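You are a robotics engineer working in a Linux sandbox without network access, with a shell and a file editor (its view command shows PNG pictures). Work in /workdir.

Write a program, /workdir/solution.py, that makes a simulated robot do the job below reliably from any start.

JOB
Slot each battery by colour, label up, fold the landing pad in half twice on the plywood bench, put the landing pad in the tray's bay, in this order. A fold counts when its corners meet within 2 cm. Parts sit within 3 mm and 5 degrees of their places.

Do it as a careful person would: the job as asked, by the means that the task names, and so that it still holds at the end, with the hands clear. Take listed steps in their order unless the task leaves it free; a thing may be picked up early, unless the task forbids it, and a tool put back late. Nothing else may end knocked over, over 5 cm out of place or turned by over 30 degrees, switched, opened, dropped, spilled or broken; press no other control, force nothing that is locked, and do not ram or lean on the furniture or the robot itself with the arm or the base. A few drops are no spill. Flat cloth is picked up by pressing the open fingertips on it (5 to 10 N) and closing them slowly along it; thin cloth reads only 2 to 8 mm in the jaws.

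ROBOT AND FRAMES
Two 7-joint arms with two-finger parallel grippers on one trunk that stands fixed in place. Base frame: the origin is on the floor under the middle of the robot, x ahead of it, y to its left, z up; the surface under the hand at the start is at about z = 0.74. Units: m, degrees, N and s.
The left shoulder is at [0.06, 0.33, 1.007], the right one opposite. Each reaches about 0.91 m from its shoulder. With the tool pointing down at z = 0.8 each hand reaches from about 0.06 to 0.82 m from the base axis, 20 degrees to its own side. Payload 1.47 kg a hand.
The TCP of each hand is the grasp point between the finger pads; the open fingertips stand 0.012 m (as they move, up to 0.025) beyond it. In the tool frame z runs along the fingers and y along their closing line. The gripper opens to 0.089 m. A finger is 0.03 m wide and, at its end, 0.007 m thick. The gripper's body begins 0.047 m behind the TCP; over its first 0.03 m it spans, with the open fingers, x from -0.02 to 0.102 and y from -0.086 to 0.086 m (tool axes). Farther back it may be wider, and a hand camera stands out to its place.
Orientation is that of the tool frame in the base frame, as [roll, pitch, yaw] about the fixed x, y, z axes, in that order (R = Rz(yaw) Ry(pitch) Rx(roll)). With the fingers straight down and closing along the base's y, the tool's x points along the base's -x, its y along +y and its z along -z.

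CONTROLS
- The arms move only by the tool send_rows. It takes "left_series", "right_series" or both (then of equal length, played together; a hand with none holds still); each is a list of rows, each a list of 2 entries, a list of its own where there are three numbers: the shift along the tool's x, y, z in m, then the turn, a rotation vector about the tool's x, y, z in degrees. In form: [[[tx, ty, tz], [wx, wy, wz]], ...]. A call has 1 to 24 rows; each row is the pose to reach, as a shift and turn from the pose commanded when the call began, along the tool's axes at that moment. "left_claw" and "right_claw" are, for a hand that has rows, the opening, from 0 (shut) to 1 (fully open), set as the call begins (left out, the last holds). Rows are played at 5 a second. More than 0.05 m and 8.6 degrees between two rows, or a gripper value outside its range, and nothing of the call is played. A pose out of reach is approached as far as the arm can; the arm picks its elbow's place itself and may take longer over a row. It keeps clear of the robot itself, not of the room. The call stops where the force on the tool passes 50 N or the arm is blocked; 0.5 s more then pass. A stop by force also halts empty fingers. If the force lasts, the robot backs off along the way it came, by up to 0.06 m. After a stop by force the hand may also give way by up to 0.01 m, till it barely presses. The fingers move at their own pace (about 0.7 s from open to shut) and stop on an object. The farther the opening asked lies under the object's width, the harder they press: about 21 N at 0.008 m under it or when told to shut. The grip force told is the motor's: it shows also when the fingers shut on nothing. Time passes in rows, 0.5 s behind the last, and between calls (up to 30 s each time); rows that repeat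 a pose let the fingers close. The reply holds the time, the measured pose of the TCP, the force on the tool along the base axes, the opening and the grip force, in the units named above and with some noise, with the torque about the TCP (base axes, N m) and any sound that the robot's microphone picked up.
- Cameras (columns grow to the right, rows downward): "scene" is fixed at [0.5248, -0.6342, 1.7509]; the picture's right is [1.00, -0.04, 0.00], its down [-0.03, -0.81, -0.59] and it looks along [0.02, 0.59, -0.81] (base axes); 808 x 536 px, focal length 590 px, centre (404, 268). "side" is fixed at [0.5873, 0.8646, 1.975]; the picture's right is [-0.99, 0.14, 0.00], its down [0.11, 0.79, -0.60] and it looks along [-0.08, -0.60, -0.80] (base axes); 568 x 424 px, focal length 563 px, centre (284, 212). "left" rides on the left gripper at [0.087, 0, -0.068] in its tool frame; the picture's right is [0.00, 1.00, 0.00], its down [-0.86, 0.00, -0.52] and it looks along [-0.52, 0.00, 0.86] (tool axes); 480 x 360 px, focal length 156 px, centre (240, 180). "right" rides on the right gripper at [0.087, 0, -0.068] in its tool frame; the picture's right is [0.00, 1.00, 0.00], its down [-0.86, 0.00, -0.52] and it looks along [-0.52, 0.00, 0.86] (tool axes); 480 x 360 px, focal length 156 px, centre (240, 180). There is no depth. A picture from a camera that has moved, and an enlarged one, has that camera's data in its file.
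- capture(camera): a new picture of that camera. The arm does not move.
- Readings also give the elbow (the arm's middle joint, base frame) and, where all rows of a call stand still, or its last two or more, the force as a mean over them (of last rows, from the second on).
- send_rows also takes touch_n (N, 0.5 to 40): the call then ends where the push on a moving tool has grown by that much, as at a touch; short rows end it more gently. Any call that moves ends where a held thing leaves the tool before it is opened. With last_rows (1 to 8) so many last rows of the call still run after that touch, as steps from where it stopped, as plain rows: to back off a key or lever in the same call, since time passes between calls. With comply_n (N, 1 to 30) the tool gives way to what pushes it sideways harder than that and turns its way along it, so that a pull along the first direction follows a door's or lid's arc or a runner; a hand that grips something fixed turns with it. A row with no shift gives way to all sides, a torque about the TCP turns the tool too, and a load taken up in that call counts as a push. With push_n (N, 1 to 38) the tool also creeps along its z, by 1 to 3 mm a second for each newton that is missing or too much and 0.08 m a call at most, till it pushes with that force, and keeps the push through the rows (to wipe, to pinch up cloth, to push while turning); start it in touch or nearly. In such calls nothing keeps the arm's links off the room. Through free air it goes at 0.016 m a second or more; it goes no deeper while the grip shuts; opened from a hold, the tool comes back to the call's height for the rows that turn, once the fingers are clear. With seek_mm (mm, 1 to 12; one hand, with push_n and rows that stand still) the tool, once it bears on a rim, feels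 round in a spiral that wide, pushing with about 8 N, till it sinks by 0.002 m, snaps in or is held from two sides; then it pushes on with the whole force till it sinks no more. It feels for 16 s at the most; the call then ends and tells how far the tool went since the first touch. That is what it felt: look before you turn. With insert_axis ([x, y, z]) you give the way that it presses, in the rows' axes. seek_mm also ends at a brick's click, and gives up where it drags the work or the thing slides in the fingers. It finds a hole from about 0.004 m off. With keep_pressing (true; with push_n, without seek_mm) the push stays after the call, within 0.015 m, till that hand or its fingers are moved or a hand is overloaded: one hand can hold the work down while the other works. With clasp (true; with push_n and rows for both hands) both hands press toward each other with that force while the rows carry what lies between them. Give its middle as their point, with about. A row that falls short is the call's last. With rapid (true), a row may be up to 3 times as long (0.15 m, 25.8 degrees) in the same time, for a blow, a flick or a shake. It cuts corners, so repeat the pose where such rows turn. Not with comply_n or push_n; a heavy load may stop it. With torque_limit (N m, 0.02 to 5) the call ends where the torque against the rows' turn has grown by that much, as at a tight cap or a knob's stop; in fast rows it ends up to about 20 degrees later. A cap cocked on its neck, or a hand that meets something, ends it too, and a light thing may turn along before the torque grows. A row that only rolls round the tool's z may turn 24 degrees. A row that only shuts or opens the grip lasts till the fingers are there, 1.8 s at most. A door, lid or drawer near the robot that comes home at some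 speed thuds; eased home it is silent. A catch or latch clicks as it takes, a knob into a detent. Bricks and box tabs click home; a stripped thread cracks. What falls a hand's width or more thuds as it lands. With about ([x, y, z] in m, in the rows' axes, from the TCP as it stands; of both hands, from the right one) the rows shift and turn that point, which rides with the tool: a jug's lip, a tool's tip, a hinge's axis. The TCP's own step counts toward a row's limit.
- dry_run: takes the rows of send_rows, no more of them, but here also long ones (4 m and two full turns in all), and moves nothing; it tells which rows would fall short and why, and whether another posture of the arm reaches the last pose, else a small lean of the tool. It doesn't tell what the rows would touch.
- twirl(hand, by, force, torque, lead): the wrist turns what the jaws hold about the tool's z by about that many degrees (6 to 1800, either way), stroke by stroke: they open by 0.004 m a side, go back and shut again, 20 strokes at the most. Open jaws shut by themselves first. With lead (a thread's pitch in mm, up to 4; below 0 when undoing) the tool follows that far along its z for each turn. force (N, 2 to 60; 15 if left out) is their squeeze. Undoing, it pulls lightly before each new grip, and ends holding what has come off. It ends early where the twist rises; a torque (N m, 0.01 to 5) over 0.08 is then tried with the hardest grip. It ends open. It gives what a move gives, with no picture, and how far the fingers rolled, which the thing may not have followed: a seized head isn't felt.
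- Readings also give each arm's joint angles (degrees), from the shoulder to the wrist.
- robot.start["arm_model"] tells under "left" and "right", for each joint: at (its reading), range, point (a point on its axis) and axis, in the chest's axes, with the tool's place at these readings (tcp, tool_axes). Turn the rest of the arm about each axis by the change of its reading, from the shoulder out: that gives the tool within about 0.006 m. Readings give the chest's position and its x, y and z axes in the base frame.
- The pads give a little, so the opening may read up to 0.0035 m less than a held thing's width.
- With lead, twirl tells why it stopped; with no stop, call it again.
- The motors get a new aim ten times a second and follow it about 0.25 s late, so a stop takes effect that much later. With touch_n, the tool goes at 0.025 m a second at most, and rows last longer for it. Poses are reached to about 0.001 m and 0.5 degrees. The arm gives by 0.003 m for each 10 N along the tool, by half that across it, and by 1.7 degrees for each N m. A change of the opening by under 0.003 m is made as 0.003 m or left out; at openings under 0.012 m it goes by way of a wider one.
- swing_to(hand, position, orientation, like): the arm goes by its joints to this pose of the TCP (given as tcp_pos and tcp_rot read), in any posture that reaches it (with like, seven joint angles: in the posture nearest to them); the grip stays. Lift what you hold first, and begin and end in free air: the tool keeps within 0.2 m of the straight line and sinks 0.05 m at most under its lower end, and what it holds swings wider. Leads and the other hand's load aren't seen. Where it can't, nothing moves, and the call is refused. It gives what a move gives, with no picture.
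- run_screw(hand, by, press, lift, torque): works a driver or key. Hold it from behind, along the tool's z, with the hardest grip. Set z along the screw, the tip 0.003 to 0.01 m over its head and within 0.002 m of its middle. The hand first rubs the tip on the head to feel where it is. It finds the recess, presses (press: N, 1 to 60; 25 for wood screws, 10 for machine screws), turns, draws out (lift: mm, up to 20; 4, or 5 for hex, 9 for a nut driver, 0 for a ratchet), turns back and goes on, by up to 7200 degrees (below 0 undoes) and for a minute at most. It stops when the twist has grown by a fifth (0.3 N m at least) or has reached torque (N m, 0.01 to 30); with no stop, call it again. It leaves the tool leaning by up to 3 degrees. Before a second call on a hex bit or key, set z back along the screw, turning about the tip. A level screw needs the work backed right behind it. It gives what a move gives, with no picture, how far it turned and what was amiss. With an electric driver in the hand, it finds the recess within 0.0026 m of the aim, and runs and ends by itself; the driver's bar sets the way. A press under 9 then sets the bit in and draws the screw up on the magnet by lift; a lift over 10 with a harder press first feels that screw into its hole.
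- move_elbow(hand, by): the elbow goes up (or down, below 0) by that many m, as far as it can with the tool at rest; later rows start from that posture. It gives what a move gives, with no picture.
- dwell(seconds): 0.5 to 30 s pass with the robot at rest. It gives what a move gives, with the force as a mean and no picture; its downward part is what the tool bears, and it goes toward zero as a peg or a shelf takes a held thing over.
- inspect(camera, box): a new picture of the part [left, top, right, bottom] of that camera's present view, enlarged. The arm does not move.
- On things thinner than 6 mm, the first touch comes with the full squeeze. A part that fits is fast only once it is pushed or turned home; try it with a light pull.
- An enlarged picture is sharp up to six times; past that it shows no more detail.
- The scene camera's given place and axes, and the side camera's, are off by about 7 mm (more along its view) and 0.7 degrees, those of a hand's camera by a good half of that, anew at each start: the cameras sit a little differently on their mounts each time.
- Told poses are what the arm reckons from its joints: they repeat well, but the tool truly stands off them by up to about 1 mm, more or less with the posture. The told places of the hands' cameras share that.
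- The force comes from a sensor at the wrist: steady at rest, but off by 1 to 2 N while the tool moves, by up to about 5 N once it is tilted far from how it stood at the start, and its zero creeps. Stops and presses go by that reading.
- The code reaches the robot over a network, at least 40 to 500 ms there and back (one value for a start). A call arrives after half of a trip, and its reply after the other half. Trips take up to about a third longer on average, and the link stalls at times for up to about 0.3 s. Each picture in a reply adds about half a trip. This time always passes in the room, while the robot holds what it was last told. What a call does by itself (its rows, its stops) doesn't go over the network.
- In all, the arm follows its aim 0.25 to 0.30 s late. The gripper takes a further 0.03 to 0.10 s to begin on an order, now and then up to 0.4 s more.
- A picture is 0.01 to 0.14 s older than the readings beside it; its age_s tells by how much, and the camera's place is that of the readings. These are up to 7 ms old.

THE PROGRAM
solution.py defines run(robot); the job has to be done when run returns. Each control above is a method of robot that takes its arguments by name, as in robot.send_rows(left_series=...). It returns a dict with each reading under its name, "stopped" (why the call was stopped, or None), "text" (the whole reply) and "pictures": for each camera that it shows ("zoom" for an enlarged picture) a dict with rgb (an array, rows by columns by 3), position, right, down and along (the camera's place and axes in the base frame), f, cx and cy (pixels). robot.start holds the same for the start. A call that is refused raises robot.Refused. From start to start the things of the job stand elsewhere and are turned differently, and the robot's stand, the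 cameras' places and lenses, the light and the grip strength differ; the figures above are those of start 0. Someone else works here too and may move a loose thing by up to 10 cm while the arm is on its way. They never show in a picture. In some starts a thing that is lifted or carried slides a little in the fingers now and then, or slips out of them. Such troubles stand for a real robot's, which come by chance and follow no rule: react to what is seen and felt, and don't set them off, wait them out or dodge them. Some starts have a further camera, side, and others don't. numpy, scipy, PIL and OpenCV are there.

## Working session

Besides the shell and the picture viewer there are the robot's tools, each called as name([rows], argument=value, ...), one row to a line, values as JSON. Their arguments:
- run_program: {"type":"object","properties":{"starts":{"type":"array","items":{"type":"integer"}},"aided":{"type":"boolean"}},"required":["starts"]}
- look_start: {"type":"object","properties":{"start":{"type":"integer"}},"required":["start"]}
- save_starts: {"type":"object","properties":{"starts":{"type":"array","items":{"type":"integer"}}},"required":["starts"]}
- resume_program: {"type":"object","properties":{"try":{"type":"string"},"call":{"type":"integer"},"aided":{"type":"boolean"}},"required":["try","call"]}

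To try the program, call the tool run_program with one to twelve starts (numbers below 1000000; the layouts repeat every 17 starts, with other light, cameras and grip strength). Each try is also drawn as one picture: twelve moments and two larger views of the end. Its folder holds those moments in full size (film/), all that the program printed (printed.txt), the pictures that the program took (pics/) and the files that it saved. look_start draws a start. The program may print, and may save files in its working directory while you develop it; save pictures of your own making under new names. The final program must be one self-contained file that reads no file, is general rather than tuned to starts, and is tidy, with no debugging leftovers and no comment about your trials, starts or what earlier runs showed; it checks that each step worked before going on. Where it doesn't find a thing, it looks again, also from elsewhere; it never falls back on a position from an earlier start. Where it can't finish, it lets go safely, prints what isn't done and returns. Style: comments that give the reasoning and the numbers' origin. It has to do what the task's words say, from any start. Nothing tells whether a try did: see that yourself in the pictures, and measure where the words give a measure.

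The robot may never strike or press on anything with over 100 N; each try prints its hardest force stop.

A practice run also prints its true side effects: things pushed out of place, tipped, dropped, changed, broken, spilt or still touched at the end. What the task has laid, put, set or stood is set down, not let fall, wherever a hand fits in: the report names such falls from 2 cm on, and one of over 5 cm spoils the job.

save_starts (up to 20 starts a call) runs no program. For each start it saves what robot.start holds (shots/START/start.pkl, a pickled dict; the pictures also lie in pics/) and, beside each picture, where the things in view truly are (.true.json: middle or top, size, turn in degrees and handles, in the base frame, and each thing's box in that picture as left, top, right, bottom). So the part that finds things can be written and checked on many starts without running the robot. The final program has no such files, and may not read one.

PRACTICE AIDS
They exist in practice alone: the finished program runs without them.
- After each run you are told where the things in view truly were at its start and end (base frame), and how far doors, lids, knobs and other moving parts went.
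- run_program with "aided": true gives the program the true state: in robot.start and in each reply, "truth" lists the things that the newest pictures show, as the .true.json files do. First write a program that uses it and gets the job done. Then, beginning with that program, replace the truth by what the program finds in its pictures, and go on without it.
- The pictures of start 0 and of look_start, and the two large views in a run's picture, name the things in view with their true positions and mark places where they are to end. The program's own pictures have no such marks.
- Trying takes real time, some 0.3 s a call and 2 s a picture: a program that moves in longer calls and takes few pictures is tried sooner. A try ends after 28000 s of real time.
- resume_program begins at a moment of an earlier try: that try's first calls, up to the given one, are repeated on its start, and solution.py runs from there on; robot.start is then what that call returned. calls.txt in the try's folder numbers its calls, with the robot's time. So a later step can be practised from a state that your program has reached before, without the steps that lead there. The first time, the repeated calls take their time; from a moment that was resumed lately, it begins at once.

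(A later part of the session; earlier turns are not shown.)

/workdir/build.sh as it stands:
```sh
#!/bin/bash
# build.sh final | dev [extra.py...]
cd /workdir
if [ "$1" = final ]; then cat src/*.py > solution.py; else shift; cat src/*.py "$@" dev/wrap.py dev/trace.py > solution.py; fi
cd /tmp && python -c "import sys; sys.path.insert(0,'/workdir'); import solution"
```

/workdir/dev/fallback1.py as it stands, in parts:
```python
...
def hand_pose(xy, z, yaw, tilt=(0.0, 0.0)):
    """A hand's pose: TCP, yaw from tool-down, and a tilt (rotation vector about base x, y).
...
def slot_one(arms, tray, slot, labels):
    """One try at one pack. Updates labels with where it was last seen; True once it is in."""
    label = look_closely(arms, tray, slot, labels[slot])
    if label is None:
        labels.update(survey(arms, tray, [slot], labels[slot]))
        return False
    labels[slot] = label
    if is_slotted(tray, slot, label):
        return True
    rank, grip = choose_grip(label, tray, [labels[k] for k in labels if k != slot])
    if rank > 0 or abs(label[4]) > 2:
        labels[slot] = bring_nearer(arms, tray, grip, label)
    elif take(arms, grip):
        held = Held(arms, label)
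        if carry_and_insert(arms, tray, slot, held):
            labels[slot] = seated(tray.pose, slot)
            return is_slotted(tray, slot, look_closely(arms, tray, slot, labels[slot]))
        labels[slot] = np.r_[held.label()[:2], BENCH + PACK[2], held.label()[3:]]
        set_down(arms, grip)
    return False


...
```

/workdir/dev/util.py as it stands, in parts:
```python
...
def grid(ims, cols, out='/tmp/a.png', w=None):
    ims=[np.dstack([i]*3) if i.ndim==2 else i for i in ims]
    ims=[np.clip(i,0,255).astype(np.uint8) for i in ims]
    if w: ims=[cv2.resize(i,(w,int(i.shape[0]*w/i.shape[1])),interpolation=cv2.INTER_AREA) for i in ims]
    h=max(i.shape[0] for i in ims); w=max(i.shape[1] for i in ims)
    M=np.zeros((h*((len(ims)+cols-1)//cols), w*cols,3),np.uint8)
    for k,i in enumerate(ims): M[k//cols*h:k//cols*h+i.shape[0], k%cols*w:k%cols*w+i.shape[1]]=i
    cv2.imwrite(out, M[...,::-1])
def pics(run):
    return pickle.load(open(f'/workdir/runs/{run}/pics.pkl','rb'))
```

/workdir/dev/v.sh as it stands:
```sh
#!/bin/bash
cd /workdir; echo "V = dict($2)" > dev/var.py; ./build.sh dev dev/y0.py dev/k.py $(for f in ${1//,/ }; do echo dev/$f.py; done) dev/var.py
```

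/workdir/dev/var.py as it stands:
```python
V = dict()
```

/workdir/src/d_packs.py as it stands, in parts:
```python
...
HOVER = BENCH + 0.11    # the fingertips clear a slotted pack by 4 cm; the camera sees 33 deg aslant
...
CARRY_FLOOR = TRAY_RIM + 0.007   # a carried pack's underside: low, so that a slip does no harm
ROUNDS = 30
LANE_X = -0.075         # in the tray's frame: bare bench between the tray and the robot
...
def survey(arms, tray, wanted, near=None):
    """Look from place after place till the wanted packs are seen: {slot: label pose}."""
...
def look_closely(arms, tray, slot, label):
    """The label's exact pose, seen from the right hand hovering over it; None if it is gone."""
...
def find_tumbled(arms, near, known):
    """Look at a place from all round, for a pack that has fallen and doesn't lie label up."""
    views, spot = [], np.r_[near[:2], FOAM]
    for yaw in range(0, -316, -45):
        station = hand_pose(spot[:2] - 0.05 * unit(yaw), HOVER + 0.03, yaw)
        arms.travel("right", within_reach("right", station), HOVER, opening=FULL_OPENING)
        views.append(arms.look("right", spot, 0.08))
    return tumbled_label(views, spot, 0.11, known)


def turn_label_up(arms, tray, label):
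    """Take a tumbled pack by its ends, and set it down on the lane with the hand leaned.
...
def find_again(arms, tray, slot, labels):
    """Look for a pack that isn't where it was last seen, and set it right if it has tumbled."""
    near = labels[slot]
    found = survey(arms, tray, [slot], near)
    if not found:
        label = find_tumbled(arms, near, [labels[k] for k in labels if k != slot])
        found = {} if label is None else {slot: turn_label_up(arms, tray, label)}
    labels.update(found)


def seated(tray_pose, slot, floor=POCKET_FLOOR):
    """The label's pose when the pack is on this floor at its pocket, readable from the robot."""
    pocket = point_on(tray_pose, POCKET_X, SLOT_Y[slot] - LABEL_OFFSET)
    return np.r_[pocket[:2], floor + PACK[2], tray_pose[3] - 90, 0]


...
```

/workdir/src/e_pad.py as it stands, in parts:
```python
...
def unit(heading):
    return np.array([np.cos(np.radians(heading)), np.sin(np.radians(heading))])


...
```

```bash
cd /workdir && cat src/e_pad.py src/f_main.py
```

```text
# ---------------------------------------------------------------- the landing pad

Outline = namedtuple("Outline", "points middle size turn area")

PAD = 0.33
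PINCH = 0.04            # opening for a pinch; wider ones bunch the cloth and jam in the jaws
ONE_PLY = 0.0008        # empty jaws read 0, and about 2 mm for each ply
WAD = 0.0065            # more than three plies would read
ON_CLOTH = BENCH + 0.11  # a hand at this height is well clear of the lying pad
# Places of the left camera, 0.38 m over the bench, from which to see the pad's near edge.
PAD_SURVEY = [(0.68, 0.2), (0.6, 0.3), (0.7, 0.38), (0.68, 0.02), (0.5, 0.15)]
# The hanging pad is drawn away from the robot as it touches down (x, z of the hands), so that
# its hem trails flat and isn't folded under; then the hands come back over the lying part.
HANG = (-0.03, 0.355)
TOUCH_DOWN = [(-0.02, 0.323), (0.08, 0.29), (0.15, 0.24)]
DRAPE = [(0.29, 0.09), (0.24, 0.11), (0.2, 0.105)]
# The folding is turned by this much, so that only the pad's right corner comes to the bench's edge.
SKEW = -30
JUT = 0.02              # corners stick out straight by this much; farther out they droop
SCOOP = 0.065           # opening in which the upper finger clears the pad as the lower one rises
SLANT = 35              # lean for laying cloth down; beyond 45 the gripper's body meets the bench
BAY_X, BAY = 0.208, (0.264, 0.302)   # the bay's middle in the tray's frame, and its size


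def unit(heading):
    return np.array([np.cos(np.radians(heading)), np.sin(np.radians(heading))])


def frame(turn):
    """Rows: the directions ahead and to the left, turned by some degrees."""
    return np.array([unit(turn), unit(turn + 90)])


def turn_of(left, right):
    """By how much the line between two points is turned from the base's y axis."""
    return np.degrees(np.arctan2(*(left - right)[::-1])) - 90


def outline_in(view, floor=BENCH):
    """The largest orange patch, laid on a floor; None if there is none."""
    rgb, points = view.plan(np.array([0, 0, floor + 0.001, 0, 0]), (0.17, 1.0), (-0.8, 0.7), 0.0015)
    # The chroma of plywood is about (0.2, -0.35), of the dark floor (0.5, -0.8), of the pad
    # (0.9, -1.2), which glare can pale.
    c, red = chroma(rgb), rgb[..., 0]
    orange = (c[..., 0] > np.interp(red, (90, 140), (0.72, 0.52))) & (c[..., 1] < -0.55) & (red > 75)
    white = (c[..., 1] > -0.16) & (rgb[..., 2] > 135)
    # No white print is over 45 mm from orange; growing the mask bridges its blurred border.
    mask = np.uint8(orange | white & (cv2.dilate(np.uint8(orange), np.ones((61, 61))) > 0))
    parts = cv2.connectedComponents(cv2.dilate(mask, np.ones((7, 7))))[1] * mask
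    counts = np.bincount(parts.ravel(), minlength=2)[1:]
    if counts.max() < 200:
        return None
    points = points[parts == 1 + counts.argmax()][:, :2]
    hull = cv2.convexHull(points.astype(np.float32))
    middle, _, angle = cv2.minAreaRect(hull)
    turn = wrapped(angle, 90)
    return Outline(points, np.array(middle), np.ptp(points @ frame(turn).T, axis=0), turn,
                   cv2.contourArea(hull))


def corner(outline, heading):
    return outline.points[np.argmax(outline.points @ unit(heading))]


def square_corner(outline, heading):
    """Where two sides meet. That also places a corner that hangs out of sight over an edge."""
    near = outline.points[np.linalg.norm(outline.points - corner(outline, heading), axis=1) < 0.12]
    axes = frame(heading - 45)
    return (near @ axes.T).max(axis=0) @ axes


def corner_near(arms, hand, expected, heading, floor=BENCH):
    """A corner of the pad, in an enlarged picture; None if it isn't about where expected."""
    outline = outline_in(arms.look(hand, np.r_[expected, floor], 0.05), floor)
    if outline is not None:
        near = outline.points[np.abs(outline.points - expected).max(axis=1) < 0.045]
        if len(near):
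            seen = corner(outline._replace(points=near), heading)
            if np.linalg.norm(seen - expected) < 0.025:
                return seen
    return None


def check_fold(outline, size):
    """A folded pad is a full rectangle of this size, and about 1 cm more for its blurred border."""
    if (np.abs(np.sort(outline.size) - np.sort(size) - 0.007).max() > 0.03
            or outline.area < 0.85 * np.prod(outline.size)):
        raise Unfinished("the landing pad's corners don't meet")


def look_down(arms, hand, near, yaw, floor=BENCH):
    """The folded pad's outline, seen from straight above; searched for if it isn't near."""
    for spot in [near] + [np.subtract(place, (0.08, 0)) for place in PAD_SURVEY]:
        for _ in range(3):
            # The camera sees 40 degrees toward the fingers but only 18 the other way.
            place = np.r_[np.minimum(spot - 0.06 * unit(yaw), (0.76, 1)), BENCH + 0.33]
            arms.travel(hand, within_reach(hand, camera_at(place, yaw)), ON_CLOTH,
                        opening=FULL_OPENING)
            outline = outline_in(arms.look(hand), floor)
            if outline is None:
                break
            if np.linalg.norm(outline.middle - spot) < 0.04:
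                return outline
            spot = outline.middle
    raise Unfinished("I can't find the landing pad")


def tips_at(opening):
    """The fingers swing on links, so their tips go farther from the TCP as they close."""
    return np.interp(opening, (0.03, 0.06, FULL_OPENING), (TIP, 0.021, 0.013))


def pat(arms, hand, xy, yaw, floor=BENCH):
    """Press the cloth flat at one place. Its plies rub, so it mostly stays down."""
    pose = leaned(hand, hand_pose(xy, floor + TIP, yaw))
    arms.travel(hand, at_height(pose, pose[2] + 0.035), pose[2] + 0.06, opening=0)
    arms.move(hand, pose, step=0.006, touch_n=3)
    arms.move(hand, at_height(pose, pose[2] + 0.06), step=0.02)


def leaned(hand, pose):
    """The pose, leaned about the fingertips just as far as the arm needs to reach it."""
    heading = np.degrees(np.arctan2(*(pose[:2] - SHOULDER[hand])[::-1]))
    for lean in range(0, 50, 2):
        result = pose + np.r_[np.zeros(4), leaning(lean, heading)]
        result[:3] += attitude(pose).apply([0, 0, TIP]) - attitude(result).apply([0, 0, TIP])
        if overreach(hand, result) < 0:
            break
    return result


def press(arms, hand, pose, width, force, rows=3):
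    """Set the opening while the fingertips keep pressing on the cloth, at the pose's place."""
    rise = tips_at(width) - tips_at(arms.width(hand))
    arms.play({hand: [at_height(pose, arms.aims[hand][2] + rise)] * rows}, {hand: width},
              push_n=force)
    arms.aims[hand][2] = arms.pose(hand)[2]


def slide(arms, hand, *path, floor=BENCH):
    """Press the open fingertips on the pad and move it like a card, along (xy, yaw) stops."""
    opening, force = 0.08, 5
    poses = [leaned(hand, hand_pose(xy, floor + tips_at(opening) + 0.005, yaw)) for xy, yaw in path]
    arms.travel(hand, at_height(poses[0], poses[0][2] + 0.035), ON_CLOTH, opening=opening)
    arms.move(hand, poses[0], step=0.01)
    press(arms, hand, poses[0], opening, force)
    sunk = poses[0][2] - arms.aims[hand][2]
    arms.move(hand, *[at_height(pose, pose[2] - sunk) for pose in poses[1:]], step=0.015,
              push_n=force)
    arms.aims[hand][2] = arms.pose(hand)[2]
    arms.move(hand, at_height(arms.aims[hand], ON_CLOTH), step=0.02)


def slide_corner(arms, hand, tip, heading, goal, new_heading):
    """Slide the pad, which lies toward heading from a corner, so that the corner is at goal."""
    stops = [(tip, heading), (goal + 0.04 * unit(new_heading), new_heading), (goal, new_heading)]
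    if np.linalg.norm(tip - goal) < 0.06:
        del stops[1]
    # The fingertips press 5 and 13 cm from the corner, so both stay on the bench when it juts out.
    slide(arms, hand, *[(xy + 0.09 * unit(way), way + 90 * SIDE[hand]) for xy, way in stops])


def follow(arms, stations, step=0.025):
    """Take both hands through a list of {hand: pose}."""
    arms.go({hand: [poses[hand] for poses in stations] for hand in SIDE}, step)


def holding(arms, *hands):
    return min(arms.width(hand) for hand in hands) > ONE_PLY


def pinch(arms, hand, pose, sweep):
    """Press the open fingertips on the cloth with 7 N and close them slowly.

    Meanwhile the hand shifts by sweep: half the opening keeps one finger where it is. There is no
    step between 14 mm and shut, because the jaws reach narrow openings by way of wider ones.
    """
    arms.move(hand, pose, at_height(pose, BENCH + tips_at(PINCH) + 0.005), step=0.02)
    for width in (PINCH, 0.031, 0.023, 0.014, 0):
        end = pose + np.r_[np.multiply(sweep, 1 - width / PINCH), np.zeros(4)]
        press(arms, hand, end, width, 7, rows=3 if width in (PINCH, 0) else 1)
    # Jaws that stop on a wad hold only the plies in it. Eased and shut again, they flatten it.
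    for _ in range(3):
        if arms.width(hand) > WAD:
            press(arms, hand, end, 0.014, 3, rows=2)
            press(arms, hand, end, 0, 3)


def pinch_corner(arms, hand, tip, heading, offset, yaw, sweep=(0.0, 0.0)):
    """Pinch the pad at an offset from its corner that points toward heading, and lift it 2 cm."""
    for _ in range(4):
        arms.travel(hand, hand_pose(tip + offset, 0.83, yaw), ON_CLOTH, opening=PINCH)
        seen = corner_near(arms, hand, tip, heading)
        tip = tip if seen is None else seen
        pinch(arms, hand, hand_pose(tip + offset, 0.8, yaw), sweep)
        arms.move(hand, at_height(arms.aims[hand], BENCH + TIP + 0.02), step=0.02)
        if holding(arms, hand):
            return
        release(arms, hand)
    raise Unfinished("I can't pinch up the landing pad")


def release(arms, hand):
    """Let go of a pinch just over the bench, and lift the hand off the cloth."""
    arms.play({hand: [arms.aims[hand]] * 3}, {hand: 0.035})
    arms.move(hand, at_height(arms.aims[hand], ON_CLOTH), step=0.02)


def bench_edge(arms):
    """The x of the bench's near edge, before the middle of the robot."""
    arms.travel("right", camera_at(np.array([0.3, -0.02, BENCH + 0.3]), -90), HOVER)
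    view = arms.look("right", np.array([0.27, -0.07, BENCH]), (0.11, 0.04))
    rgb, points = view.plan(np.array([0, 0, BENCH, 0, 0]), (0.17, 0.37), (-0.1, -0.04), 0.001)
    arms.park("right")
    # Floor and stand are less than half as bright as plywood.
    profile = np.nanmedian(rgb[..., 1], axis=1)
    dark = np.flatnonzero(profile < 0.65 * np.nanmedian(profile[-40:]))
    return points[dark.max(initial=0), 0, 0]


class Hold(namedtuple("Hold", "hand root heading roll", defaults=[-90])):
    """Cloth held by its faces: it leaves the fingertips at root and runs on toward heading.

    The hand's yaw is heading + roll. A roll of 90 has the other finger underneath.
    """

    def pose(self, back, height, slant, width=0.004):
        """The hand leaning toward the heading, its lower finger's tip behind and above the root."""
        pose = hand_pose(self.root - back * unit(self.heading), BENCH + height,
                         self.heading + self.roll, leaning(slant, self.heading))
        pose[:3] -= attitude(pose).apply([0, unit(self.roll)[1] * width / 2, tips_at(width)])
        return leaned(self.hand, pose)


def shows_cloth(arms, hand, xy):
    """Whether there is cloth on the bench at a point."""
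    outline = outline_in(arms.look(hand, np.r_[xy, BENCH], 0.05))
    return outline is not None and np.linalg.norm(outline.points - xy, axis=1).min() < 0.006


def take_corners(arms, hand, pad, heading, goal, new_heading, one_ply=False):
    """Slide the pad till a corner juts over the bench's edge; take all its plies by their faces.

    A pinch would crease the corner, and could leave a ply behind. The pad lies toward heading
    from the corner, and is turned to new_heading; goal is on the edge.
    Returns the hold, how deep the corner lies in the jaws, and the pad's outline as it lay.
    """
    wanted = JUT1 if one_ply else JUT
    aim, yaw = goal - wanted * unit(new_heading), 90 * SIDE[hand] - 90
    for _ in range(8):
        heading += wrapped(pad.turn + 45 - heading, 90)
        tip, square = corner(pad, heading + 180), square_corner(pad, heading + 180)
        if tip[0] < goal[0] + 0.005 and square[0] < tip[0] - 0.02:
            tip = square
        hold = Hold(hand, tip + (goal[0] - tip[0]) / unit(heading)[0] * unit(heading), heading)
        if np.linalg.norm(tip - aim) < 0.015:
            arms.travel(hand, hold.pose(0.04, 0.03, 28, SCOOP), ON_CLOTH, opening=SCOOP)
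            seen = corner_near(arms, hand, tip, heading + 180, BENCH - 0.003 * (1 + one_ply))
            tip = tip if seen is None else seen
            jut = (goal[0] - tip[0]) / unit(heading)[0]
            hold = hold._replace(root=tip + jut * unit(heading))
            if abs(jut - wanted) < 0.005:
                # A stack slides up the advancing finger; one ply would stick to it and buckle.
                depth = jut - finger_gap(hold) * one_ply
                hold = hold._replace(root=tip + depth * unit(heading))
                if scoop_up(arms, hold, jut, jut - depth):
                    return hold, depth, pad
                lay_down(arms, hold, SLANT)
                pad = look_down(arms, hand, pad.middle, yaw)
                continue
        slide_corner(arms, hand, tip, heading, aim, new_heading)
        near = aim + (pad.middle - tip) @ frame(new_heading - heading)
        pad, heading = look_down(arms, hand, near, yaw), new_heading
    raise Unfinished("I can't take hold of the landing pad's corners")


def finger_gap(hold):
    """How near the fingertip's middle can come to the bench's edge, with 5 mm to spare."""
    return 0.005 + FINGER / 2 * abs(np.tan(np.radians(hold.heading)))


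def scoop_up(arms, hold, jut, short):
    """Bring the lower finger up under the jutting corner and shut the jaws. True if all came.

    The hold's root is short of the bench's edge by so much.
    """
    hand, depth, gap = hold.hand, jut - short, finger_gap(hold) - short
    arms.move(hand, hold.pose(depth + 0.01, 0.004, 28, SCOOP),
              hold.pose(depth - 0.006, -0.024, 28, SCOOP), step=0.01)
    # The lowest ply may jut out less than the rest, so the fingertip rises right by the edge.
    arms.move(hand, hold.pose(gap + 0.001, -0.018, 35, SCOOP), hold.pose(gap, -0.002, 40, SCOOP),
              hold.pose(max(gap - 0.001, 0), 0.006, 45, SCOOP), hold.pose(0, 0.005, 45, SCOOP),
              step=0.005)
    for width in (0.04, 0.02, 0):
        arms.play({hand: [hold.pose(0, 0.005, 45, width)] * 2}, {hand: width})
    # Lifted a little, the corner shows whether a ply has stayed behind.
    arms.move(hand, hold.pose(-0.03, 0.045, SLANT), step=0.015)
    return holding(arms, hand) and not shows_cloth(arms, hand, hold.root - 0.008 * unit(hold.heading))


def lay_down(arms, hold, slant, height=0.017):
    """Open the jaws just over the place, and draw the lower finger out from under the cloth."""
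    hand = hold.hand
    arms.move(hand, hold.pose(0, height, slant), step=0.006)
    arms.play({hand: [hold.pose(0, height, slant, width) for width in (0.012, 0.022, 0.022)]},
              {hand: 0.022})
    arms.move(hand, hold.pose(0.03, height + 0.04, slant, 0.022),
              hold.pose(0.03, 0.1, slant, 0.022), step=0.01)


def near_corners(arms):
    """The left and the right end of the spread pad's edge toward the robot."""
    for place in PAD_SURVEY:
        arms.travel("left", camera_at(np.r_[place, BENCH + 0.38], 180), 1.0, opening=FULL_OPENING)
        outline = outline_in(arms.look("left"))
        if outline is not None:
            corners = corner(outline, 135), corner(outline, -135)
            if abs(np.linalg.norm(np.subtract(*corners)) - PAD) < 0.025:
                return corners
    raise Unfinished("I can't make out the landing pad's corners")


def take_near_corners(arms, goal):
    """Take the spread pad's right near corner by its faces, and pinch up the left one.

    Returns how deep the right one lies in the jaws, and how far apart the two are held.
    """
    heading = SKEW + 45
    # The left hand, which reaches the pad, brings it to the right one.
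    for _ in range(3):
        left, right = near_corners(arms)
        aim = goal - (JUT1 - 0.004) * unit(heading)
        slide_corner(arms, "left", right, turn_of(left, right) + 45, aim, heading)
        arms.park("left")
        pad = look_down(arms, "right", aim + PAD / np.sqrt(2) * unit(heading), -180)
        if np.linalg.norm(corner(pad, heading + 180) - aim) < 0.2:
            break
        arms.park("right")
    hold, depth, pad = take_corners(arms, "right", pad, heading, goal, heading, one_ply=True)
    arms.move("right", hold.pose(0, 0.007, 45), step=0.015)
    turn = hold.heading - 45
    x, y = frame(turn)
    # The outer finger stands on the bench and scoops the hem up, flush with the pad's side.
    pinch_corner(arms, "left", corner(pad, turn + 135), turn + 135, 0.015 * x - FINGER / 2 * y,
                 270 + turn)
    return depth, np.linalg.norm(arms.aims["left"][:2] - hold.root)


def drape(arms, hem, span):
    """Hang the held pad up and lay its lower half on the bench. Returns the two lying corners."""
    x, y = frame(SKEW)

    def station(ahead, height):
        root = hem + ahead * x - span / 2 * y
        left = hand_pose(root + span * y, BENCH + TIP + height, 270 + SKEW)
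        return {"left": leaned("left", left),
                "right": Hold("right", root, SKEW + 45).pose(0, height, 0)}

    follow(arms, [station(0.04, 0.115)], 0.03)
    for _ in range(4):
        follow(arms, [station(*HANG)], 0.03)
        arms.robot.dwell(seconds=1)
        follow(arms, [station(*place) for place in TOUCH_DOWN], 0.012)
        follow(arms, [station(*place) for place in DRAPE], 0.02)
        outlines = [outline_in(arms.look(hand)) for hand in SIDE]
        if None in outlines or not holding(arms, *SIDE):
            raise Unfinished("the landing pad slipped")
        # The held part is in the air and seems wider than it is; 150 degrees picks the lying corner.
        corners = np.array([corner(outline, SKEW + 150 * side)
                            for outline, side in zip(outlines, SIDE.values())])
        # A tuck shortens the hem or pulls one end of it ahead.
        if (abs(np.linalg.norm(corners[0] - corners[1]) - PAD) < 0.008
                and abs(turn_of(*corners) - SKEW) < 4):
            break
        follow(arms, [station(0.12, 0.235)])
    return corners


def fold_toward_robot(arms, edge, tray):
    """The first fold. Returns the outline of the strip that it makes.

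    The pad is hung up by its near corners, which also lets a turned-over corner fall open, draped
    on the bench, and the held corners are laid on the other two.
    """
    # Turned by SKEW, the pad reaches 0.17 m to the right of its near corner: keep it off the tray.
    depth, span = take_near_corners(arms, np.array([edge, min(tray.pose[1] + 0.43, 0.11)]))
    corners = drape(arms, np.array([edge + 0.02, -0.01]) + PAD / 2 * unit(SKEW + 90), span)
    turn = turn_of(*corners)
    x, y = frame(turn)
    # The pinched hem stands up in the jaws, and falls out ahead of them as they open.
    left = corners[0] + L1[0] * x + L1[1] * y
    right = Hold("right", corners[1] + depth * unit(turn + 45) + L1[2] * x + L1[3] * y, turn + 45)

    def station(ahead, height):
        return {"left": hand_pose(left + ahead * x, BENCH + TIP + height, 270 + turn),
                "right": right._replace(root=right.root + ahead * x).pose(0, height, SLANT)}

    follow(arms, [station(0.03, 0.058), station(0, 0.03)])
    follow(arms, [station(0, 0.017)], 0.006)
    release(arms, "left")
    lay_down(arms, right, SLANT)
    arms.park("right")
    for tip, side in zip(corners, (1, -1)):
        pat(arms, "left", tip + 0.016 * unit(turn - 45 * side), 90 + turn)
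    return look_down(arms, "left", corners.mean(axis=0) + PAD / 4 * x, 180)


def fold_to_left(arms, strip, edge):
    """The second fold: the strip's right end is laid on its left end. Returns the pad's outline."""
    hold, depth, strip = take_corners(arms, "left", strip, SKEW + 45, np.array([edge, -0.025]),
                                      SKEW + 45)
    arms.move("left", hold.pose(0, 0.007, 45), step=0.015)
    turn = hold.heading - 45
    x, y = frame(turn)
    tip, target = hold.root - depth * unit(hold.heading), corner(strip, turn + 135)
    # The right hand takes the end of the first fold; its inner finger stays where it is set down.
    pinch_corner(arms, "right", corner(strip, turn - 45), turn - 45, -0.016 * x + 0.015 * y,
                 turn - 180, PINCH / 2 * y)
    first = dict(arms.aims)

    def landing():
        return Hold("left", target + depth * unit(turn - 45) + L2[0] * x + L2[1] * y, turn - 45, 90)

    def station(part, rise):
        spine = target + (first["right"][:2] - tip) @ x * x - 0.04 * y
        last = {"left": landing().pose(0, 0.033, SLANT),
                "right": hand_pose(spine, BENCH + TIP + 0.035, turn - 180)}
        return {hand: first[hand] + part * (last[hand] - first[hand]) + (0, 0, rise, 0, 0, 0)
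                for hand in SIDE}

    follow(arms, [station(0.05, 0.025), station(0.25, 0.07), station(0.5, 0.08),
                  station(0.75, 0.058)], 0.02)
    seen = corner_near(arms, "left", target, turn + 135)
    target = target if seen is None else seen
    follow(arms, [station(1, 0)], 0.02)
    follow(arms, [{"left": landing().pose(0, 0.017, SLANT), "right": station(1, -0.013)["right"]}],
           0.006)
    release(arms, "right")
    lay_down(arms, landing(), SLANT)
    arms.park("right")
    pat(arms, "left", target + 0.02 * unit(turn - 45), turn + 45)
    pad = look_down(arms, "left", target + PAD / 4 * (x - y), 180)
    arms.park("left")
    return pad


def lay_in_bay(arms, tray, pad, edge):
    """Carry the folded pad by its four corners, and draw it into the bay so that it trails flat."""
    hold, depth, _ = take_corners(arms, "right", pad, SKEW - 45, np.array([edge, 0.0]), 0)
    hanging = PAD / np.sqrt(2) - depth
    heading = tray.pose[3] - 45
    middle = point_on(tray.pose, BAY_X + BAIM[0], BAIM[1])[:2]
    end = Hold("right", middle - (PAD / np.sqrt(8) - depth - 0.003) * unit(heading), heading)
    floor = BAY_FLOOR - BENCH
    # High enough to clear the slotted packs, whose tops are 49 mm over the bench, by 25 mm.
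    high = 0.049 + 0.025 + hanging
    arms.move("right", hold.pose(-0.12, 0.17, 15), hold.pose(-0.18, high, 0), step=0.02)
    arms.move("right", end.pose(-0.275, high, 0), step=0.03)
    arms.move("right", end.pose(-0.275, floor + hanging + 0.02, 0),
              end.pose(-0.195, floor + hanging - 0.02, 0), end.pose(-0.07, floor + 0.08, 20),
              end.pose(-0.035, floor + 0.025, 20), end.pose(0, floor + 0.017, 20), step=0.015)
    lay_down(arms, end, 20, floor + 0.017)
    pad = look_down(arms, "right", middle, -180, BAY_FLOOR)
    pat(arms, "right", corner(pad, heading + 180) + 0.02 * unit(heading), heading - 90, BAY_FLOOR)
    for _ in range(3):
        pad = look_down(arms, "right", middle, -180, BAY_FLOOR)
        if lies_in_bay(tray, pad):
            return pad
        slide(arms, "right", (pad.middle, -180), (middle, -180), floor=BAY_FLOOR)
    raise Unfinished("the landing pad isn't all inside the bay")


def lies_in_bay(tray, outline):
    x, y = ((outline.points - tray.pose[:2]) @ frame(tray.pose[3]).T).T
    return np.abs(x - BAY_X).max() < BAY[0] / 2 and np.abs(y).max() < BAY[1] / 2


JUT1, L1, L2, BAIM = 0.024, (0.029, -0.016, 0.002, 0.001), (0.003, -0.005), (0.005, -0.006)


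# ---------------------------------------------------------------- the job

def stand_clear(arms):
    """Set down whatever the hands still hold, and take them away from the work."""
    held = [hand for hand in SIDE
            if arms.reply[hand + "_finger_force"] > 2 and arms.width(hand) > ONE_PLY]
    if held:
        arms.go({hand: [at_height(arms.aims[hand], BENCH + 0.035)] for hand in held}, 0.01, touch_n=3)
    for hand in held:
        let_go(arms, hand, arms.width(hand))
    for hand in SIDE:
        arms.park(hand)


def run(robot):
    arms = Arms(robot)
    todo = ["slotting the packs", "the first fold", "the second fold", "laying the pad in the bay"]
    try:
        arms.swing("left", hand_pose((0.36, 0.45), 1.0, 90))
        tray = slot_packs(arms, find_tray(arms))
        todo.pop(0)
        edge = bench_edge(arms)
        strip = fold_toward_robot(arms, edge, tray)
        check_fold(strip, (PAD, PAD / 2))
        todo.pop(0)
        square = fold_to_left(arms, strip, edge)
        check_fold(square, (PAD / 2, PAD / 2))
        todo.pop(0)
        lay_in_bay(arms, refind_tray(arms, tray), square, edge)
    except Exception as trouble:   # whatever it is, the hands must not stay in the work
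        print(f"Stopped: {trouble}. Not done: {', '.join(todo)}.")
    try:
        stand_clear(arms)
    except robot.Refused as trouble:
        print("The hands could not be taken clear:", trouble)
```

```bash
cd /workdir && cat dev/trace.py dev/wrap.py dev/dr.py dev/y0.py dev/k.py dev/off.py dev/ps.sh
```

```text
def _short(v):
    if isinstance(v, View): return 'View'
    if isinstance(v, np.ndarray): return str(v) if v.size < 30 else f'arr{v.shape}'
    if isinstance(v, (Arms,)): return ''
    if isinstance(v, dict): return '{'+', '.join(f'{k}: {_short(x)}' for k, x in v.items())+'}'
    if type(v).__name__ == 'Tray': return 'Tray'+_short(v.pose)
    if isinstance(v, (list, tuple)): return '('+', '.join(_short(x) for x in v[:8])+')'
    if isinstance(v, float): return f'{v:.4f}'
    return str(v)[:80]
def _trace(name, owner=None):
    g = globals()
    if owner is None and name not in g: return
    f = getattr(owner, name) if owner else g[name]
    def w(*a, **k):
        r = f(*a, **k); log('  >>', name, _short(r)); return r
    w.__name__ = name
    setattr(owner, name, w) if owner else g.__setitem__(name, w)
for _n in TRACE if 'TRACE' in globals() else ('find_tray survey calibrate look_closely choose_grip take bring_nearer carry_and_insert is_slotted refind_tray'.split()): _trace(_n)
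if 'TRACE' not in globals():
    _fit = Mark.fit
    def _fit2(self, view, pose, *a, **k):
        r = _fit(self, view, pose, *a, **k); log('     fit', 'L' if self is LABEL else 'S', (r[0]-pose)*[1e3,1e3,1e3,1,1], r[1]); return r
    Mark.fit = _fit2


# ======================= dev wrapper (not part of the final program)
import pickle as _pk, traceback as _tb, builtins as _bi
np.set_printoptions(precision=4, suppress=True, linewidth=220)
_LOG = open('log.txt', 'w')
def log(*a):
    _bi.print(*a, file=_LOG); _LOG.flush()
class _Proxy:
    def __init__(s, robot):
        s._r = robot; s.start = dict(robot.start); s.Refused = robot.Refused; s.n = 0; s.pics = {}; s.truth = robot.start.get('truth')
    def __getattr__(s, name):
        def call(**kw):
            import sys
            f = sys._getframe(1); chain = []
            while f and f.f_code.co_name != 'run' and len(chain) < 8:
                chain.append(f.f_code.co_name); f = f.f_back
            r = getattr(s._r, name)(**kw); s.n += 1
            if 'truth' in r: s.truth = r['truth']
            where = '<'.join(c for c in chain if c not in ('play', 'go', 'move', 'travel', 'w', 'slot_one', 'slot_packs'))
            if r.get('pictures'):
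                for k, p in r['pictures'].items(): s.pics[s.n] = dict(pic=p, cam=kw.get('camera'), truth=r.get('truth'), where=where)
                log(f'#{s.n} {name} {kw} [{where}]')
            elif 'time_s' in r:
                hs = [h for h in ('left', 'right') if h+'_series' in kw or kw.get('hand') == h]
                opt = {k: (round(v, 2) if isinstance(v, float) else v) for k, v in kw.items() if not k.endswith('series') and k not in ('like', 'position', 'orientation', 'hand')}
                log(f"#{s.n} {r['time_s']} {name if name != 'send_rows' else ''} [{where}] {opt}", *[f"{h[0]}: {r[h+'_tcp_pos']} {r[h+'_tcp_rot']} F{r[h+'_ft_force']} w{r[h+'_grip_width']}/{r[h+'_finger_force']}" for h in hs], ('STOP ' + str(r['stopped'])[11:75]) if r['stopped'] else '', r.get('sound', '') or '')
                if 'sound' in r['text']: log('      SOUND', [t for t in r['text'].split(chr(10)) if 'sound' in t])
            return r
        return call
def true(name):
    for t in PROXY.truth or []:
        if t['name'].startswith(name): return t
_run = run
def run(robot):
    global PROXY
    PROXY = _Proxy(robot)
    try:
        (DEV if 'DEV' in globals() else _run)(PROXY)
    except BaseException:
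        log(_tb.format_exc()); _bi.print(_tb.format_exc()[-150:])
    finally:
        _pk.dump(PROXY.pics, open('pics.pkl', 'wb'))
_ci = carry_and_insert
DROPPED = {}
def carry_and_insert(arms, tray, slot, held):
    if slot in DROPPED: return _ci(arms, tray, slot, held)
    xs = [-0.029, -0.024, -0.019, -0.012, -0.003, 0.011, 0.017, 0.024]
    k = (KEY * 3 + slot * 2 + (slot // 2)) % 8; DROPPED[slot] = xs[k]
    over = held.hand_for(seated(tray.pose, slot, CARRY_FLOOR))
    lane = hand_pose(point_on(tray.pose, LANE_X, SLOT_Y[slot]), over[2], over[3])
    start = at_height(arms.aims["right"], max(over[2], arms.aims["right"][2] + 0.02))
    corner = hand_pose((lane[0], start[1]), start[2], lane[3])
    there = hand_pose(point_on(tray.pose, xs[k], SLOT_Y[slot]), over[2], over[3] + (KEY % 3 - 1) * 4)
    if arms.move("right", start, corner, lane, there, step=0.03): return False
    arms.play({'right': [there] * 3}, {'right': 0.085})
    arms.move('right', at_height(there, 0.85)); arms.set_opening('right', 0)
    log('@@ DROP', slot, xs[k], state(arms, slot)); return False
def state(arms, slot):
    arms.robot.capture(camera='right'); t = true(('green', 'pink', 'white', 'blue')[slot])
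    return t and (mm(t['centre']), t['yaw'], t['tilt'])
_fa = find_again
def find_again(arms, tray, slot, labels):
    _fa(arms, tray, slot, labels); log('@@ again', state(arms, slot))
_ft = find_tumbled
def find_tumbled(arms, near, known):
    r = _ft(arms, near, known); PROXY.pics[-PROXY.n] = dict(where='args', near=near, known=known, mount=arms.mounts['right'], gains=arms.gains['right'], truth=PROXY.truth)
    log('@@ tumbled', None if r is None else (mm(point_on(r, -LABEL_OFFSET, 0, -PACK[2] / 2)), r[3:].round().tolist())); return r
def DEV(robot):
    global KEY
    arms = Arms(robot); robot.capture(camera='scene'); PROXY.start['truth'] = PROXY.truth
    KEY = int(round(true('green')['centre'][0] * 1000))
    arms.swing("left", hand_pose((0.36, 0.45), 1.0, 90))
    slot_packs(arms, find_tray(arms))
mm = lambda p: (np.array(p) * 1000).round().astype(int).tolist()
def corners_now(arms, cam='scene'):
    if 'truth' not in PROXY.start: return None
    for c in (cam, 'left', 'right'):
        arms.robot.capture(camera=c); t = true('landing')
        if t is not None: return np.array(t['own_corners'])
def padlog(arms, tag, cam='scene'):
    C = corners_now(arms, cam); t = true('landing')
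    if C is None: return
    D = lambda a, b, n=3: round(1000 * np.linalg.norm((C[a] - C[b])[:n]))
    turn = SKEW if D(2, 3) > 100 or C[3, 1] > 0.15 else 45 + np.degrees(np.arctan2(*(np.array(t['centre'][:2]) - C[:, :2].mean(axis=0))[::-1]))
    r = lambda v: (1000 * np.r_[frame(turn) @ v[:2], v[2]]).round().astype(int).tolist()
    if D(2, 3) > 100: log('@@', tag, 'R', r(C[1] - C[2]), 'L', r(C[0] - C[3]))
    else: log('@@', tag, *[f'C{k} {r(C[k] - C[3])}' for k in (0, 1, 2)], 'MAX', max(D(a, b) for a in range(4) for b in range(4)), 'top', round(1000 * (t['top_z'] - BENCH)))
    return C
def _after(name, tag):
    f = globals()[name]
    def w(arms, *a, **k):
        r = f(arms, *a, **k); padlog(arms, tag); return r
    globals()[name] = w
for _n, _t in dict(fold_toward_robot='F1', fold_to_left='F2', lay_in_bay='BAY').items(): _after(_n, _t)
_pinch = pinch
def pinch(arms, hand, *a, **k):
    _pinch(arms, hand, *a, **k); log('@@ w', round(1000 * arms.width(hand), 1))
def quick(robot):
    arms, start = resumed(robot)
    arms.swing("left", hand_pose((0.36, 0.45), 1.0, 90)); arms.swing("right", hand_pose((0.36, -0.35), 1.0, -90))
    t = true('grey')['centre']
    P = [true(n) for n in ('pink', 'blue')]
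    for k, p in enumerate(P):
        yaw = -90 + wrapped(p['yaw'] - 90, 180)
        g = Grip('right', leaned('right', hand_pose(p['centre'], BENCH + 0.036, yaw)), 0.034)
        arms.travel('right', at_height(g.pose, 0.82), HOVER, opening=0.07); arms.move('right', g.pose); arms.set_opening('right', 0)
        arms.travel('right', hand_pose((0.36 + 0.07 * k, t[1] - 0.1), BENCH + 0.038, -90), 0.84); let_go(arms, 'right', 0.04)
    return arms, start, Tray(np.array([t[0] - 0.164, t[1], FOAM, 0, 0]), None)
def depths(arms, hand, ks):
    C = corners_now(arms, hand)
    if C is None: return ''
    p = arms.pose(hand); d = attitude(p).inv().apply(C[ks] - p[:3])
    return [mm([TIP - v[2], v[0]]) for v in d]
_scoop = scoop_up
def scoop_up(arms, hold, jut, short):
    C = corners_now(arms, hold.hand)
    ks = [] if C is None else [k for k in range(4) if np.linalg.norm(C[k, :2] - hold.root) < 0.06]
    tj = '' if C is None else [mm([(hold.root - C[k, :2]) @ unit(hold.heading), C[k, 2] - BENCH]) for k in ks]
    r = _scoop(arms, hold, jut, short); log('@@ d', mm(jut - short), tj if len(ks) == 1 else '', 'sw', round(1000 * arms.width(hold.hand), 1), '' if r else 'MISS', depths(arms, hold.hand, ks)); return r
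_drape = drape
def drape(arms, hem, span):
    n = PROXY.n; a = _drape(arms, hem, span); n = PROXY.n - n; C = corners_now(arms, 'left')
    log('@@ drape', n, 'len', mm(np.linalg.norm(a[0] - a[1])), 'turn', round(turn_of(*a)), *([] if C is None else ['err', mm(a[0] - C[3, :2]), mm(a[1] - C[2, :2]), depths(arms, 'right', [1])])); return a
_ld = look_down
def look_down(*a, **k):
    o = _ld(*a, **k); log('   shape', o.middle, o.size, round(o.turn, 1), round(o.area / np.prod(o.size), 3)); return o
KNOWN = [([0.646, -0.225], 21, {'left': [-0.0014, 0.0023, -0.003, 0.0515, -0.0955, -0.287], 'right': [0.0025, -0.0006, -0.0004, 0.643, -0.1038, 0.0307], 'scene': [0.0, 0.0, 0.0, 0.0, 0.0, 0.0]}), ([0.621, -0.187], 18, {'left': [-0.0008, 0.0004, -0.0022, 0.1914, -0.1512, 0.41], 'right': [0.0009, 0.0024, 0.01, 0.1438, -0.1806, -0.1316], 'scene': [0.0, 0.0, 0.0, 0.0, 0.0, 0.0]}), ([0.656, -0.137], 27, {'left': [-0.0, -0.0013, 0.0092, 0.3508, -0.1342, 0.0451], 'right': [-0.0016, -0.0024, -0.0041, -0.0153, -0.1267, 0.256], 'scene': [0.0, 0.0, 0.0, 0.0, 0.0, 0.0]}), ([0.628, -0.166], 26, {'left': [0.0043, 0.0033, 0.0032, 0.5757, -0.2583, -0.1058], 'right': [-0.0016, -0.0001, 0.0018, 0.2049, -0.2499, -0.0151], 'scene': [0.0, 0.0, 0.0, 0.0, 0.0, 0.0]}), ([0.632, -0.166], 22, {'left': [0.0019, 0.002, 0.0033, 0.8674, -0.2291, -0.0953], 'right': [0.0007, 0.0043, 0.0063, 0.4351, -0.0892, 0.3081], 'scene': [0.0, 0.0, 0.0, 0.0, 0.0, 0.0]}), ([0.635, -0.203], 23, {'left': [0.0008, 0.0028, 0.0014, -0.0814, -0.1843, -0.118], 'right': [0.0041, 0.0002, -0.0015, 0.2811, -0.324, 0.3959], 'scene': [0.0, 0.0, 0.0, 0.0, 0.0, 0.0]}), ([0.624, -0.235], 33, {'left': [0.0049, 0.0001, -0.0012, 0.0151, -0.1709, -0.3779], 'right': [-0.0027, -0.0012, -0.0051, 0.0977, -0.2125, 0.2446], 'scene': [0.0, 0.0, 0.0, 0.0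, 0.0, 0.0]}), ([0.667, -0.139], 31, {'left': [-0.0037, -0.0007, 0.0004, -0.0938, -0.1683, -0.1658], 'right': [-0.0021, -0.0011, 0.0041, -0.1201, -0.2799, 0.156], 'scene': [0.0, 0.0, 0.0, 0.0, 0.0, 0.0]})]

def resumed(robot):
    arms = Arms(robot); robot.capture(camera='scene')
    g = true('green')['centre'][:2]
    _, start, m = min(KNOWN, key=lambda r: np.linalg.norm(np.subtract(r[0], g)))
    arms.mounts = {k: np.array(v) for k, v in m.items()}
    PROXY.start['truth'] = PROXY.truth
    return arms, start

import sys,json,glob; sys.path.insert(0,'/workdir/dev'); sys.path.insert(0,'/workdir')
from util import *
exec(''.join(open(f).read() for f in sorted(glob.glob('/workdir/src/*.py'))))
def view_of(run,n,gains=None):
    f=glob.glob(f'/workdir/runs/{run}/pics/{int(n):03d}_*.png')[0]
    d=json.load(open(f.replace('.png','.json'))); d['rgb']=cv2.imread(f)[...,::-1]
    return View(d,np.zeros(6),np.ones(3) if gains is None else gains)
def planview(v,c,w,z=0.742,n=400,txt=''):
    rgb=v.plan(np.array([c[0],c[1],z,0,0]),(-w,w),(-w,w),2*w/n)[0]
    im=np.clip(np.nan_to_num(rgb),0,255)[::-1,::-1].astype(np.uint8).copy(); cv2.putText(im,txt,(3,14),0,0.45,(0,255,255)); return im
#!/bin/bash
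# compact pad summary
W=400 /workdir/dev/pl.sh $1 "${2:-@@|Unfinished:|STOP[^:]*: the (arm|held)|STOP.*passed its|Error|Refused}" | grep -v "^#[0-9]* [0-9.]* *.slide<" | sed -E 's/ open [0-9.]+//; s/@@ //' | cut -c1-150 | awk '/^==/{printf "\n%s ",$2; next} NF{printf "| %s ", $0}'; echo
```

```bash
cd /workdir && sed -i 's/(r\[0\]-pose)\*\[1e3,1e3,1e3,1,1\]/(r[0]-pose)[:5]*[1e3,1e3,1e3,1,1]/' dev/trace.py && cat dev/util.py && python - <<'E'
exec(open('/workdir/dev/off.py').read())
P=pics('093_start2')
neg=sorted([k for k in P if k<0],reverse=True)
print(neg)
a=P[neg[0]]
print({k:v for k,v in a.items() if k!='truth'})
for t in a['truth']: print(t['name'],t['centre'],t.get('yaw'),t.get('tilt'))
ks=[k for k in sorted(P) if k>0 and k<=-neg[0] and 'find_tumbled' in P[k]['where']]
print(ks)
ks=ks[1::2]
ims=[cv2.resize(P[k]['pic']['rgb'],(480,360)) for k in ks]
import PIL.Image
PIL.Image.fromarray(np.vstack([np.hstack(ims[:4]),np.hstack(ims[4:8])])).save('/tmp/a.png')
E
```

```text
import pickle, glob, numpy as np, cv2
np.set_printoptions(precision=4, suppress=True, linewidth=200)
def load(pat='011'):
    return {int(f.split('start')[1].split('/')[0]): pickle.load(open(f,'rb')) for f in sorted(glob.glob(f'/workdir/runs/{pat}_start*/data.pkl'))}
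def truth(D, name):
    for T in [D['start']['truth']]+[d['truth'] for d in D['data']]:
        for t in T:
            if t['name']==name: return t
def grid(ims, cols, out='/tmp/a.png', w=None):
    ims=[np.dstack([i]*3) if i.ndim==2 else i for i in ims]
    ims=[np.clip(i,0,255).astype(np.uint8) for i in ims]
    if w: ims=[cv2.resize(i,(w,int(i.shape[0]*w/i.shape[1])),interpolation=cv2.INTER_AREA) for i in ims]
    h=max(i.shape[0] for i in ims); w=max(i.shape[1] for i in ims)
    M=np.zeros((h*((len(ims)+cols-1)//cols), w*cols,3),np.uint8)
    for k,i in enumerate(ims): M[k//cols*h:k//cols*h+i.shape[0], k%cols*w:k%cols*w+i.shape[1]]=i
    cv2.imwrite(out, M[...,::-1])
def pics(run):
    return pickle.load(open(f'/workdir/runs/{run}/pics.pkl','rb'))
[-130, -180, -230, -280, -330, -380, -430, -480, -530, -580, -630, -680, -730, -780, -830]
{'where': 'args', 'near': array([  0.4764,  -0.3935,   0.773 , 270.1002,   0.    ]), 'known': [array([  0.6264,  -0.114 ,   0.773 , 288.    ,   0.    ]), array([  0.5367,  -0.3196,   0.789 , -89.8827,   0.    ]), array([  0.6127,   0.0357,   0.773 , 256.    ,   0.    ])], 'mount': array([ 0.0012, -0.0073,  0.008 , -0.1239, -0.1493,  0.0991]), 'gains': array([1.004 , 0.9938, 1.014 ])}
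green flight pack [0.625, -0.108, 0.756] -74.0 0
pink flight pack [0.538, -0.313, 0.772] -90.0 0
white flight pack [0.442, -0.386, 0.757] -90.0 90
blue flight pack [0.615, 0.042, 0.756] -106.0 0
landing pad [0.62, 0.303, 0.741] None NoneTraceback (most recent call last):
  File "<stdin>", line 7, in <module>
KeyError: 'centre'
```

```bash
cd /workdir && cat > /tmp/t1.py <<'E'
exec(open('/workdir/dev/off.py').read())
def sets(run):
    P=pics(run)
    ks=[k for k in sorted(P) if k>0 and 'find_tumbled' in P[k]['where']]
    return P,[ks[i:i+16][1::2] for i in range(0,len(ks),16)]
P,S=sets('093_start2'); P0,S0=sets('093_start0')
grid([P[k]['pic']['rgb'] for k in S[0]]+[P0[k]['pic']['rgb'] for k in S0[0]],4,w=420)
E
python /tmp/t1.py
```

```text
(no output)
```

View /tmp/a.png

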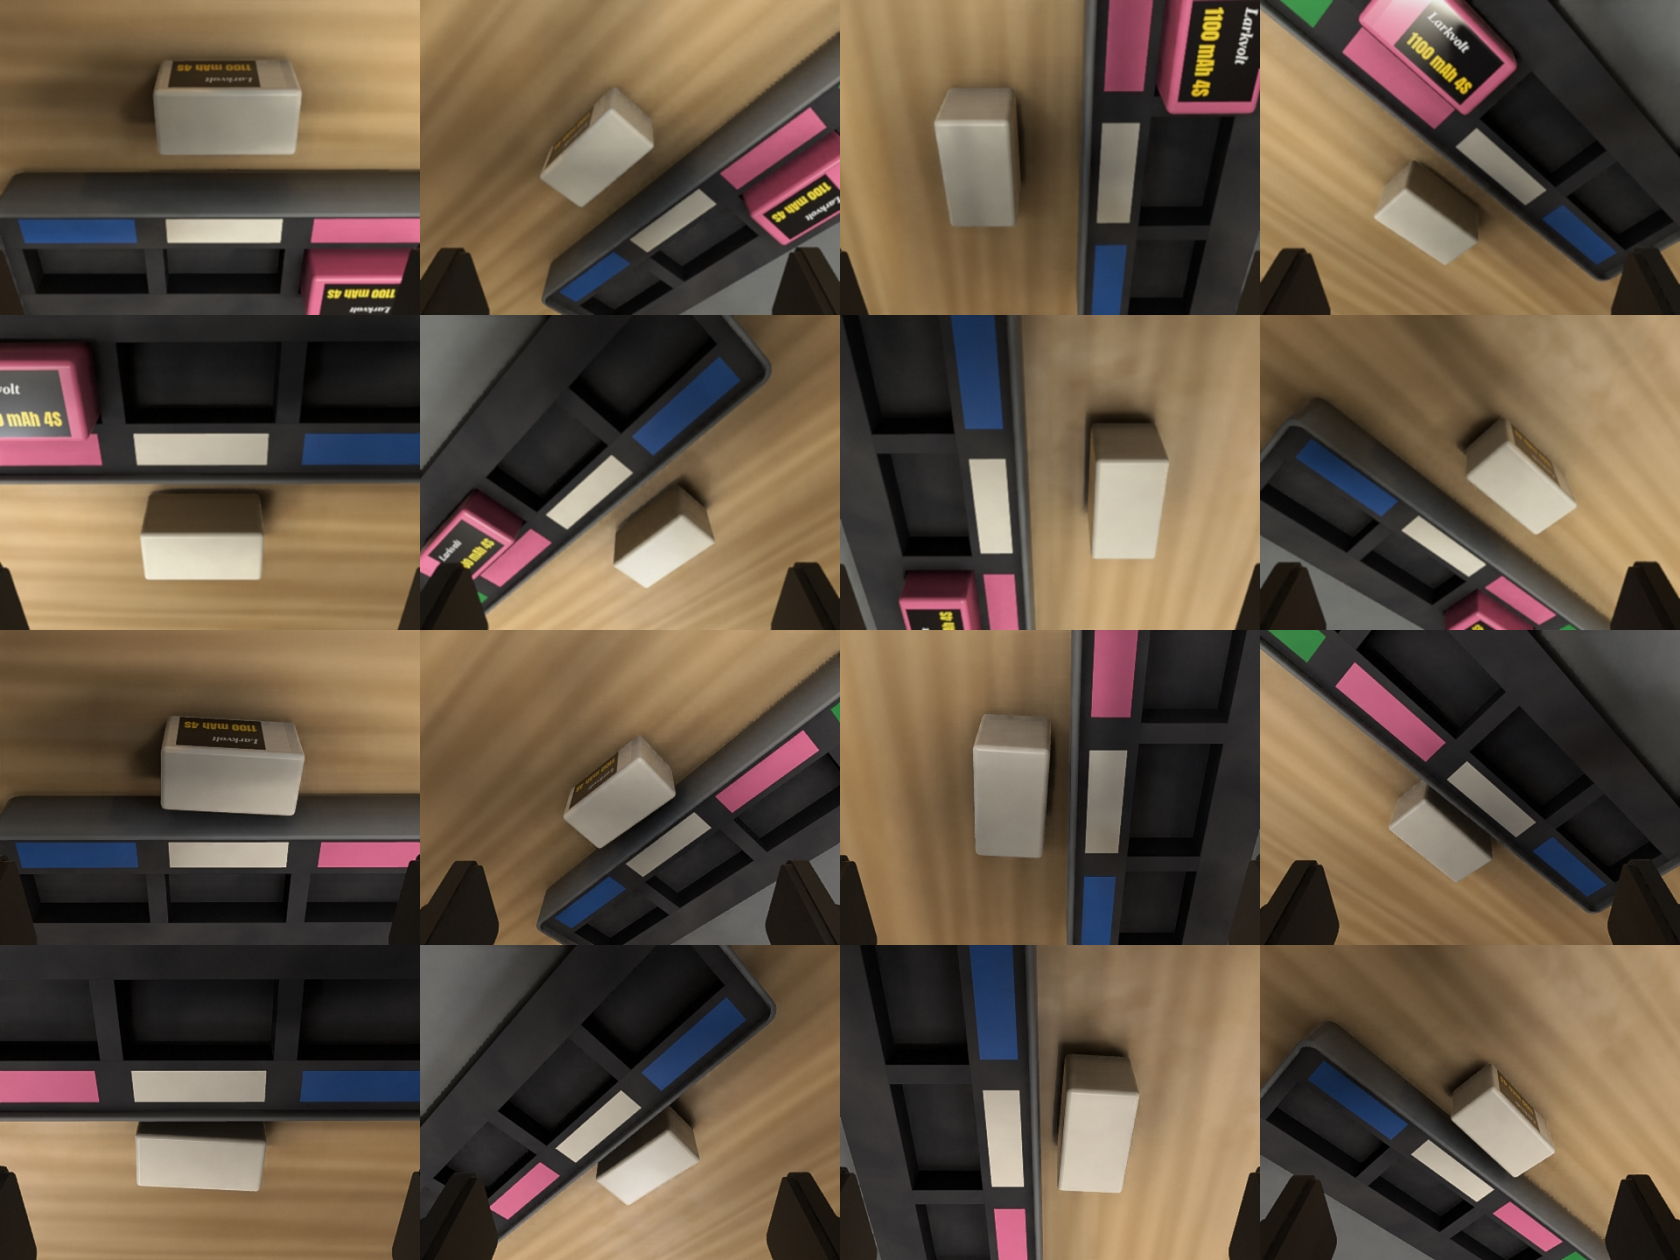

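```bash
cd /workdir && python - <<'E'
import re
p='src/d_packs.py'; s=open(p).read()
s=s.replace("station = hand_pose(spot[:2] - 0.05 * unit(yaw), HOVER + 0.03, yaw)","station = hand_pose(spot[:2] - 0.09 * unit(yaw), HOVER + 0.01, yaw)")
old=s[s.index("    near = labels[slot]\n    found = survey"):s.index("def seated(")]
new='''    labels.update(survey(arms, tray, [slot], labels[slot]))
    if look_closely(arms, tray, slot, labels[slot]) is None:
        label = find_tumbled(arms, labels[slot], [labels[k] for k in labels if k != slot])
        if label is not None:
            labels[slot] = turn_label_up(arms, tray, label)


'''
s=s.replace(old,new).replace("ROUNDS = 30","ROUNDS = 20")
open(p,'w').write(s)
E
echo "ROUNDS = 14" >> dev/dr.py; dev/v.sh dr ""
```

```text
(no output)
```

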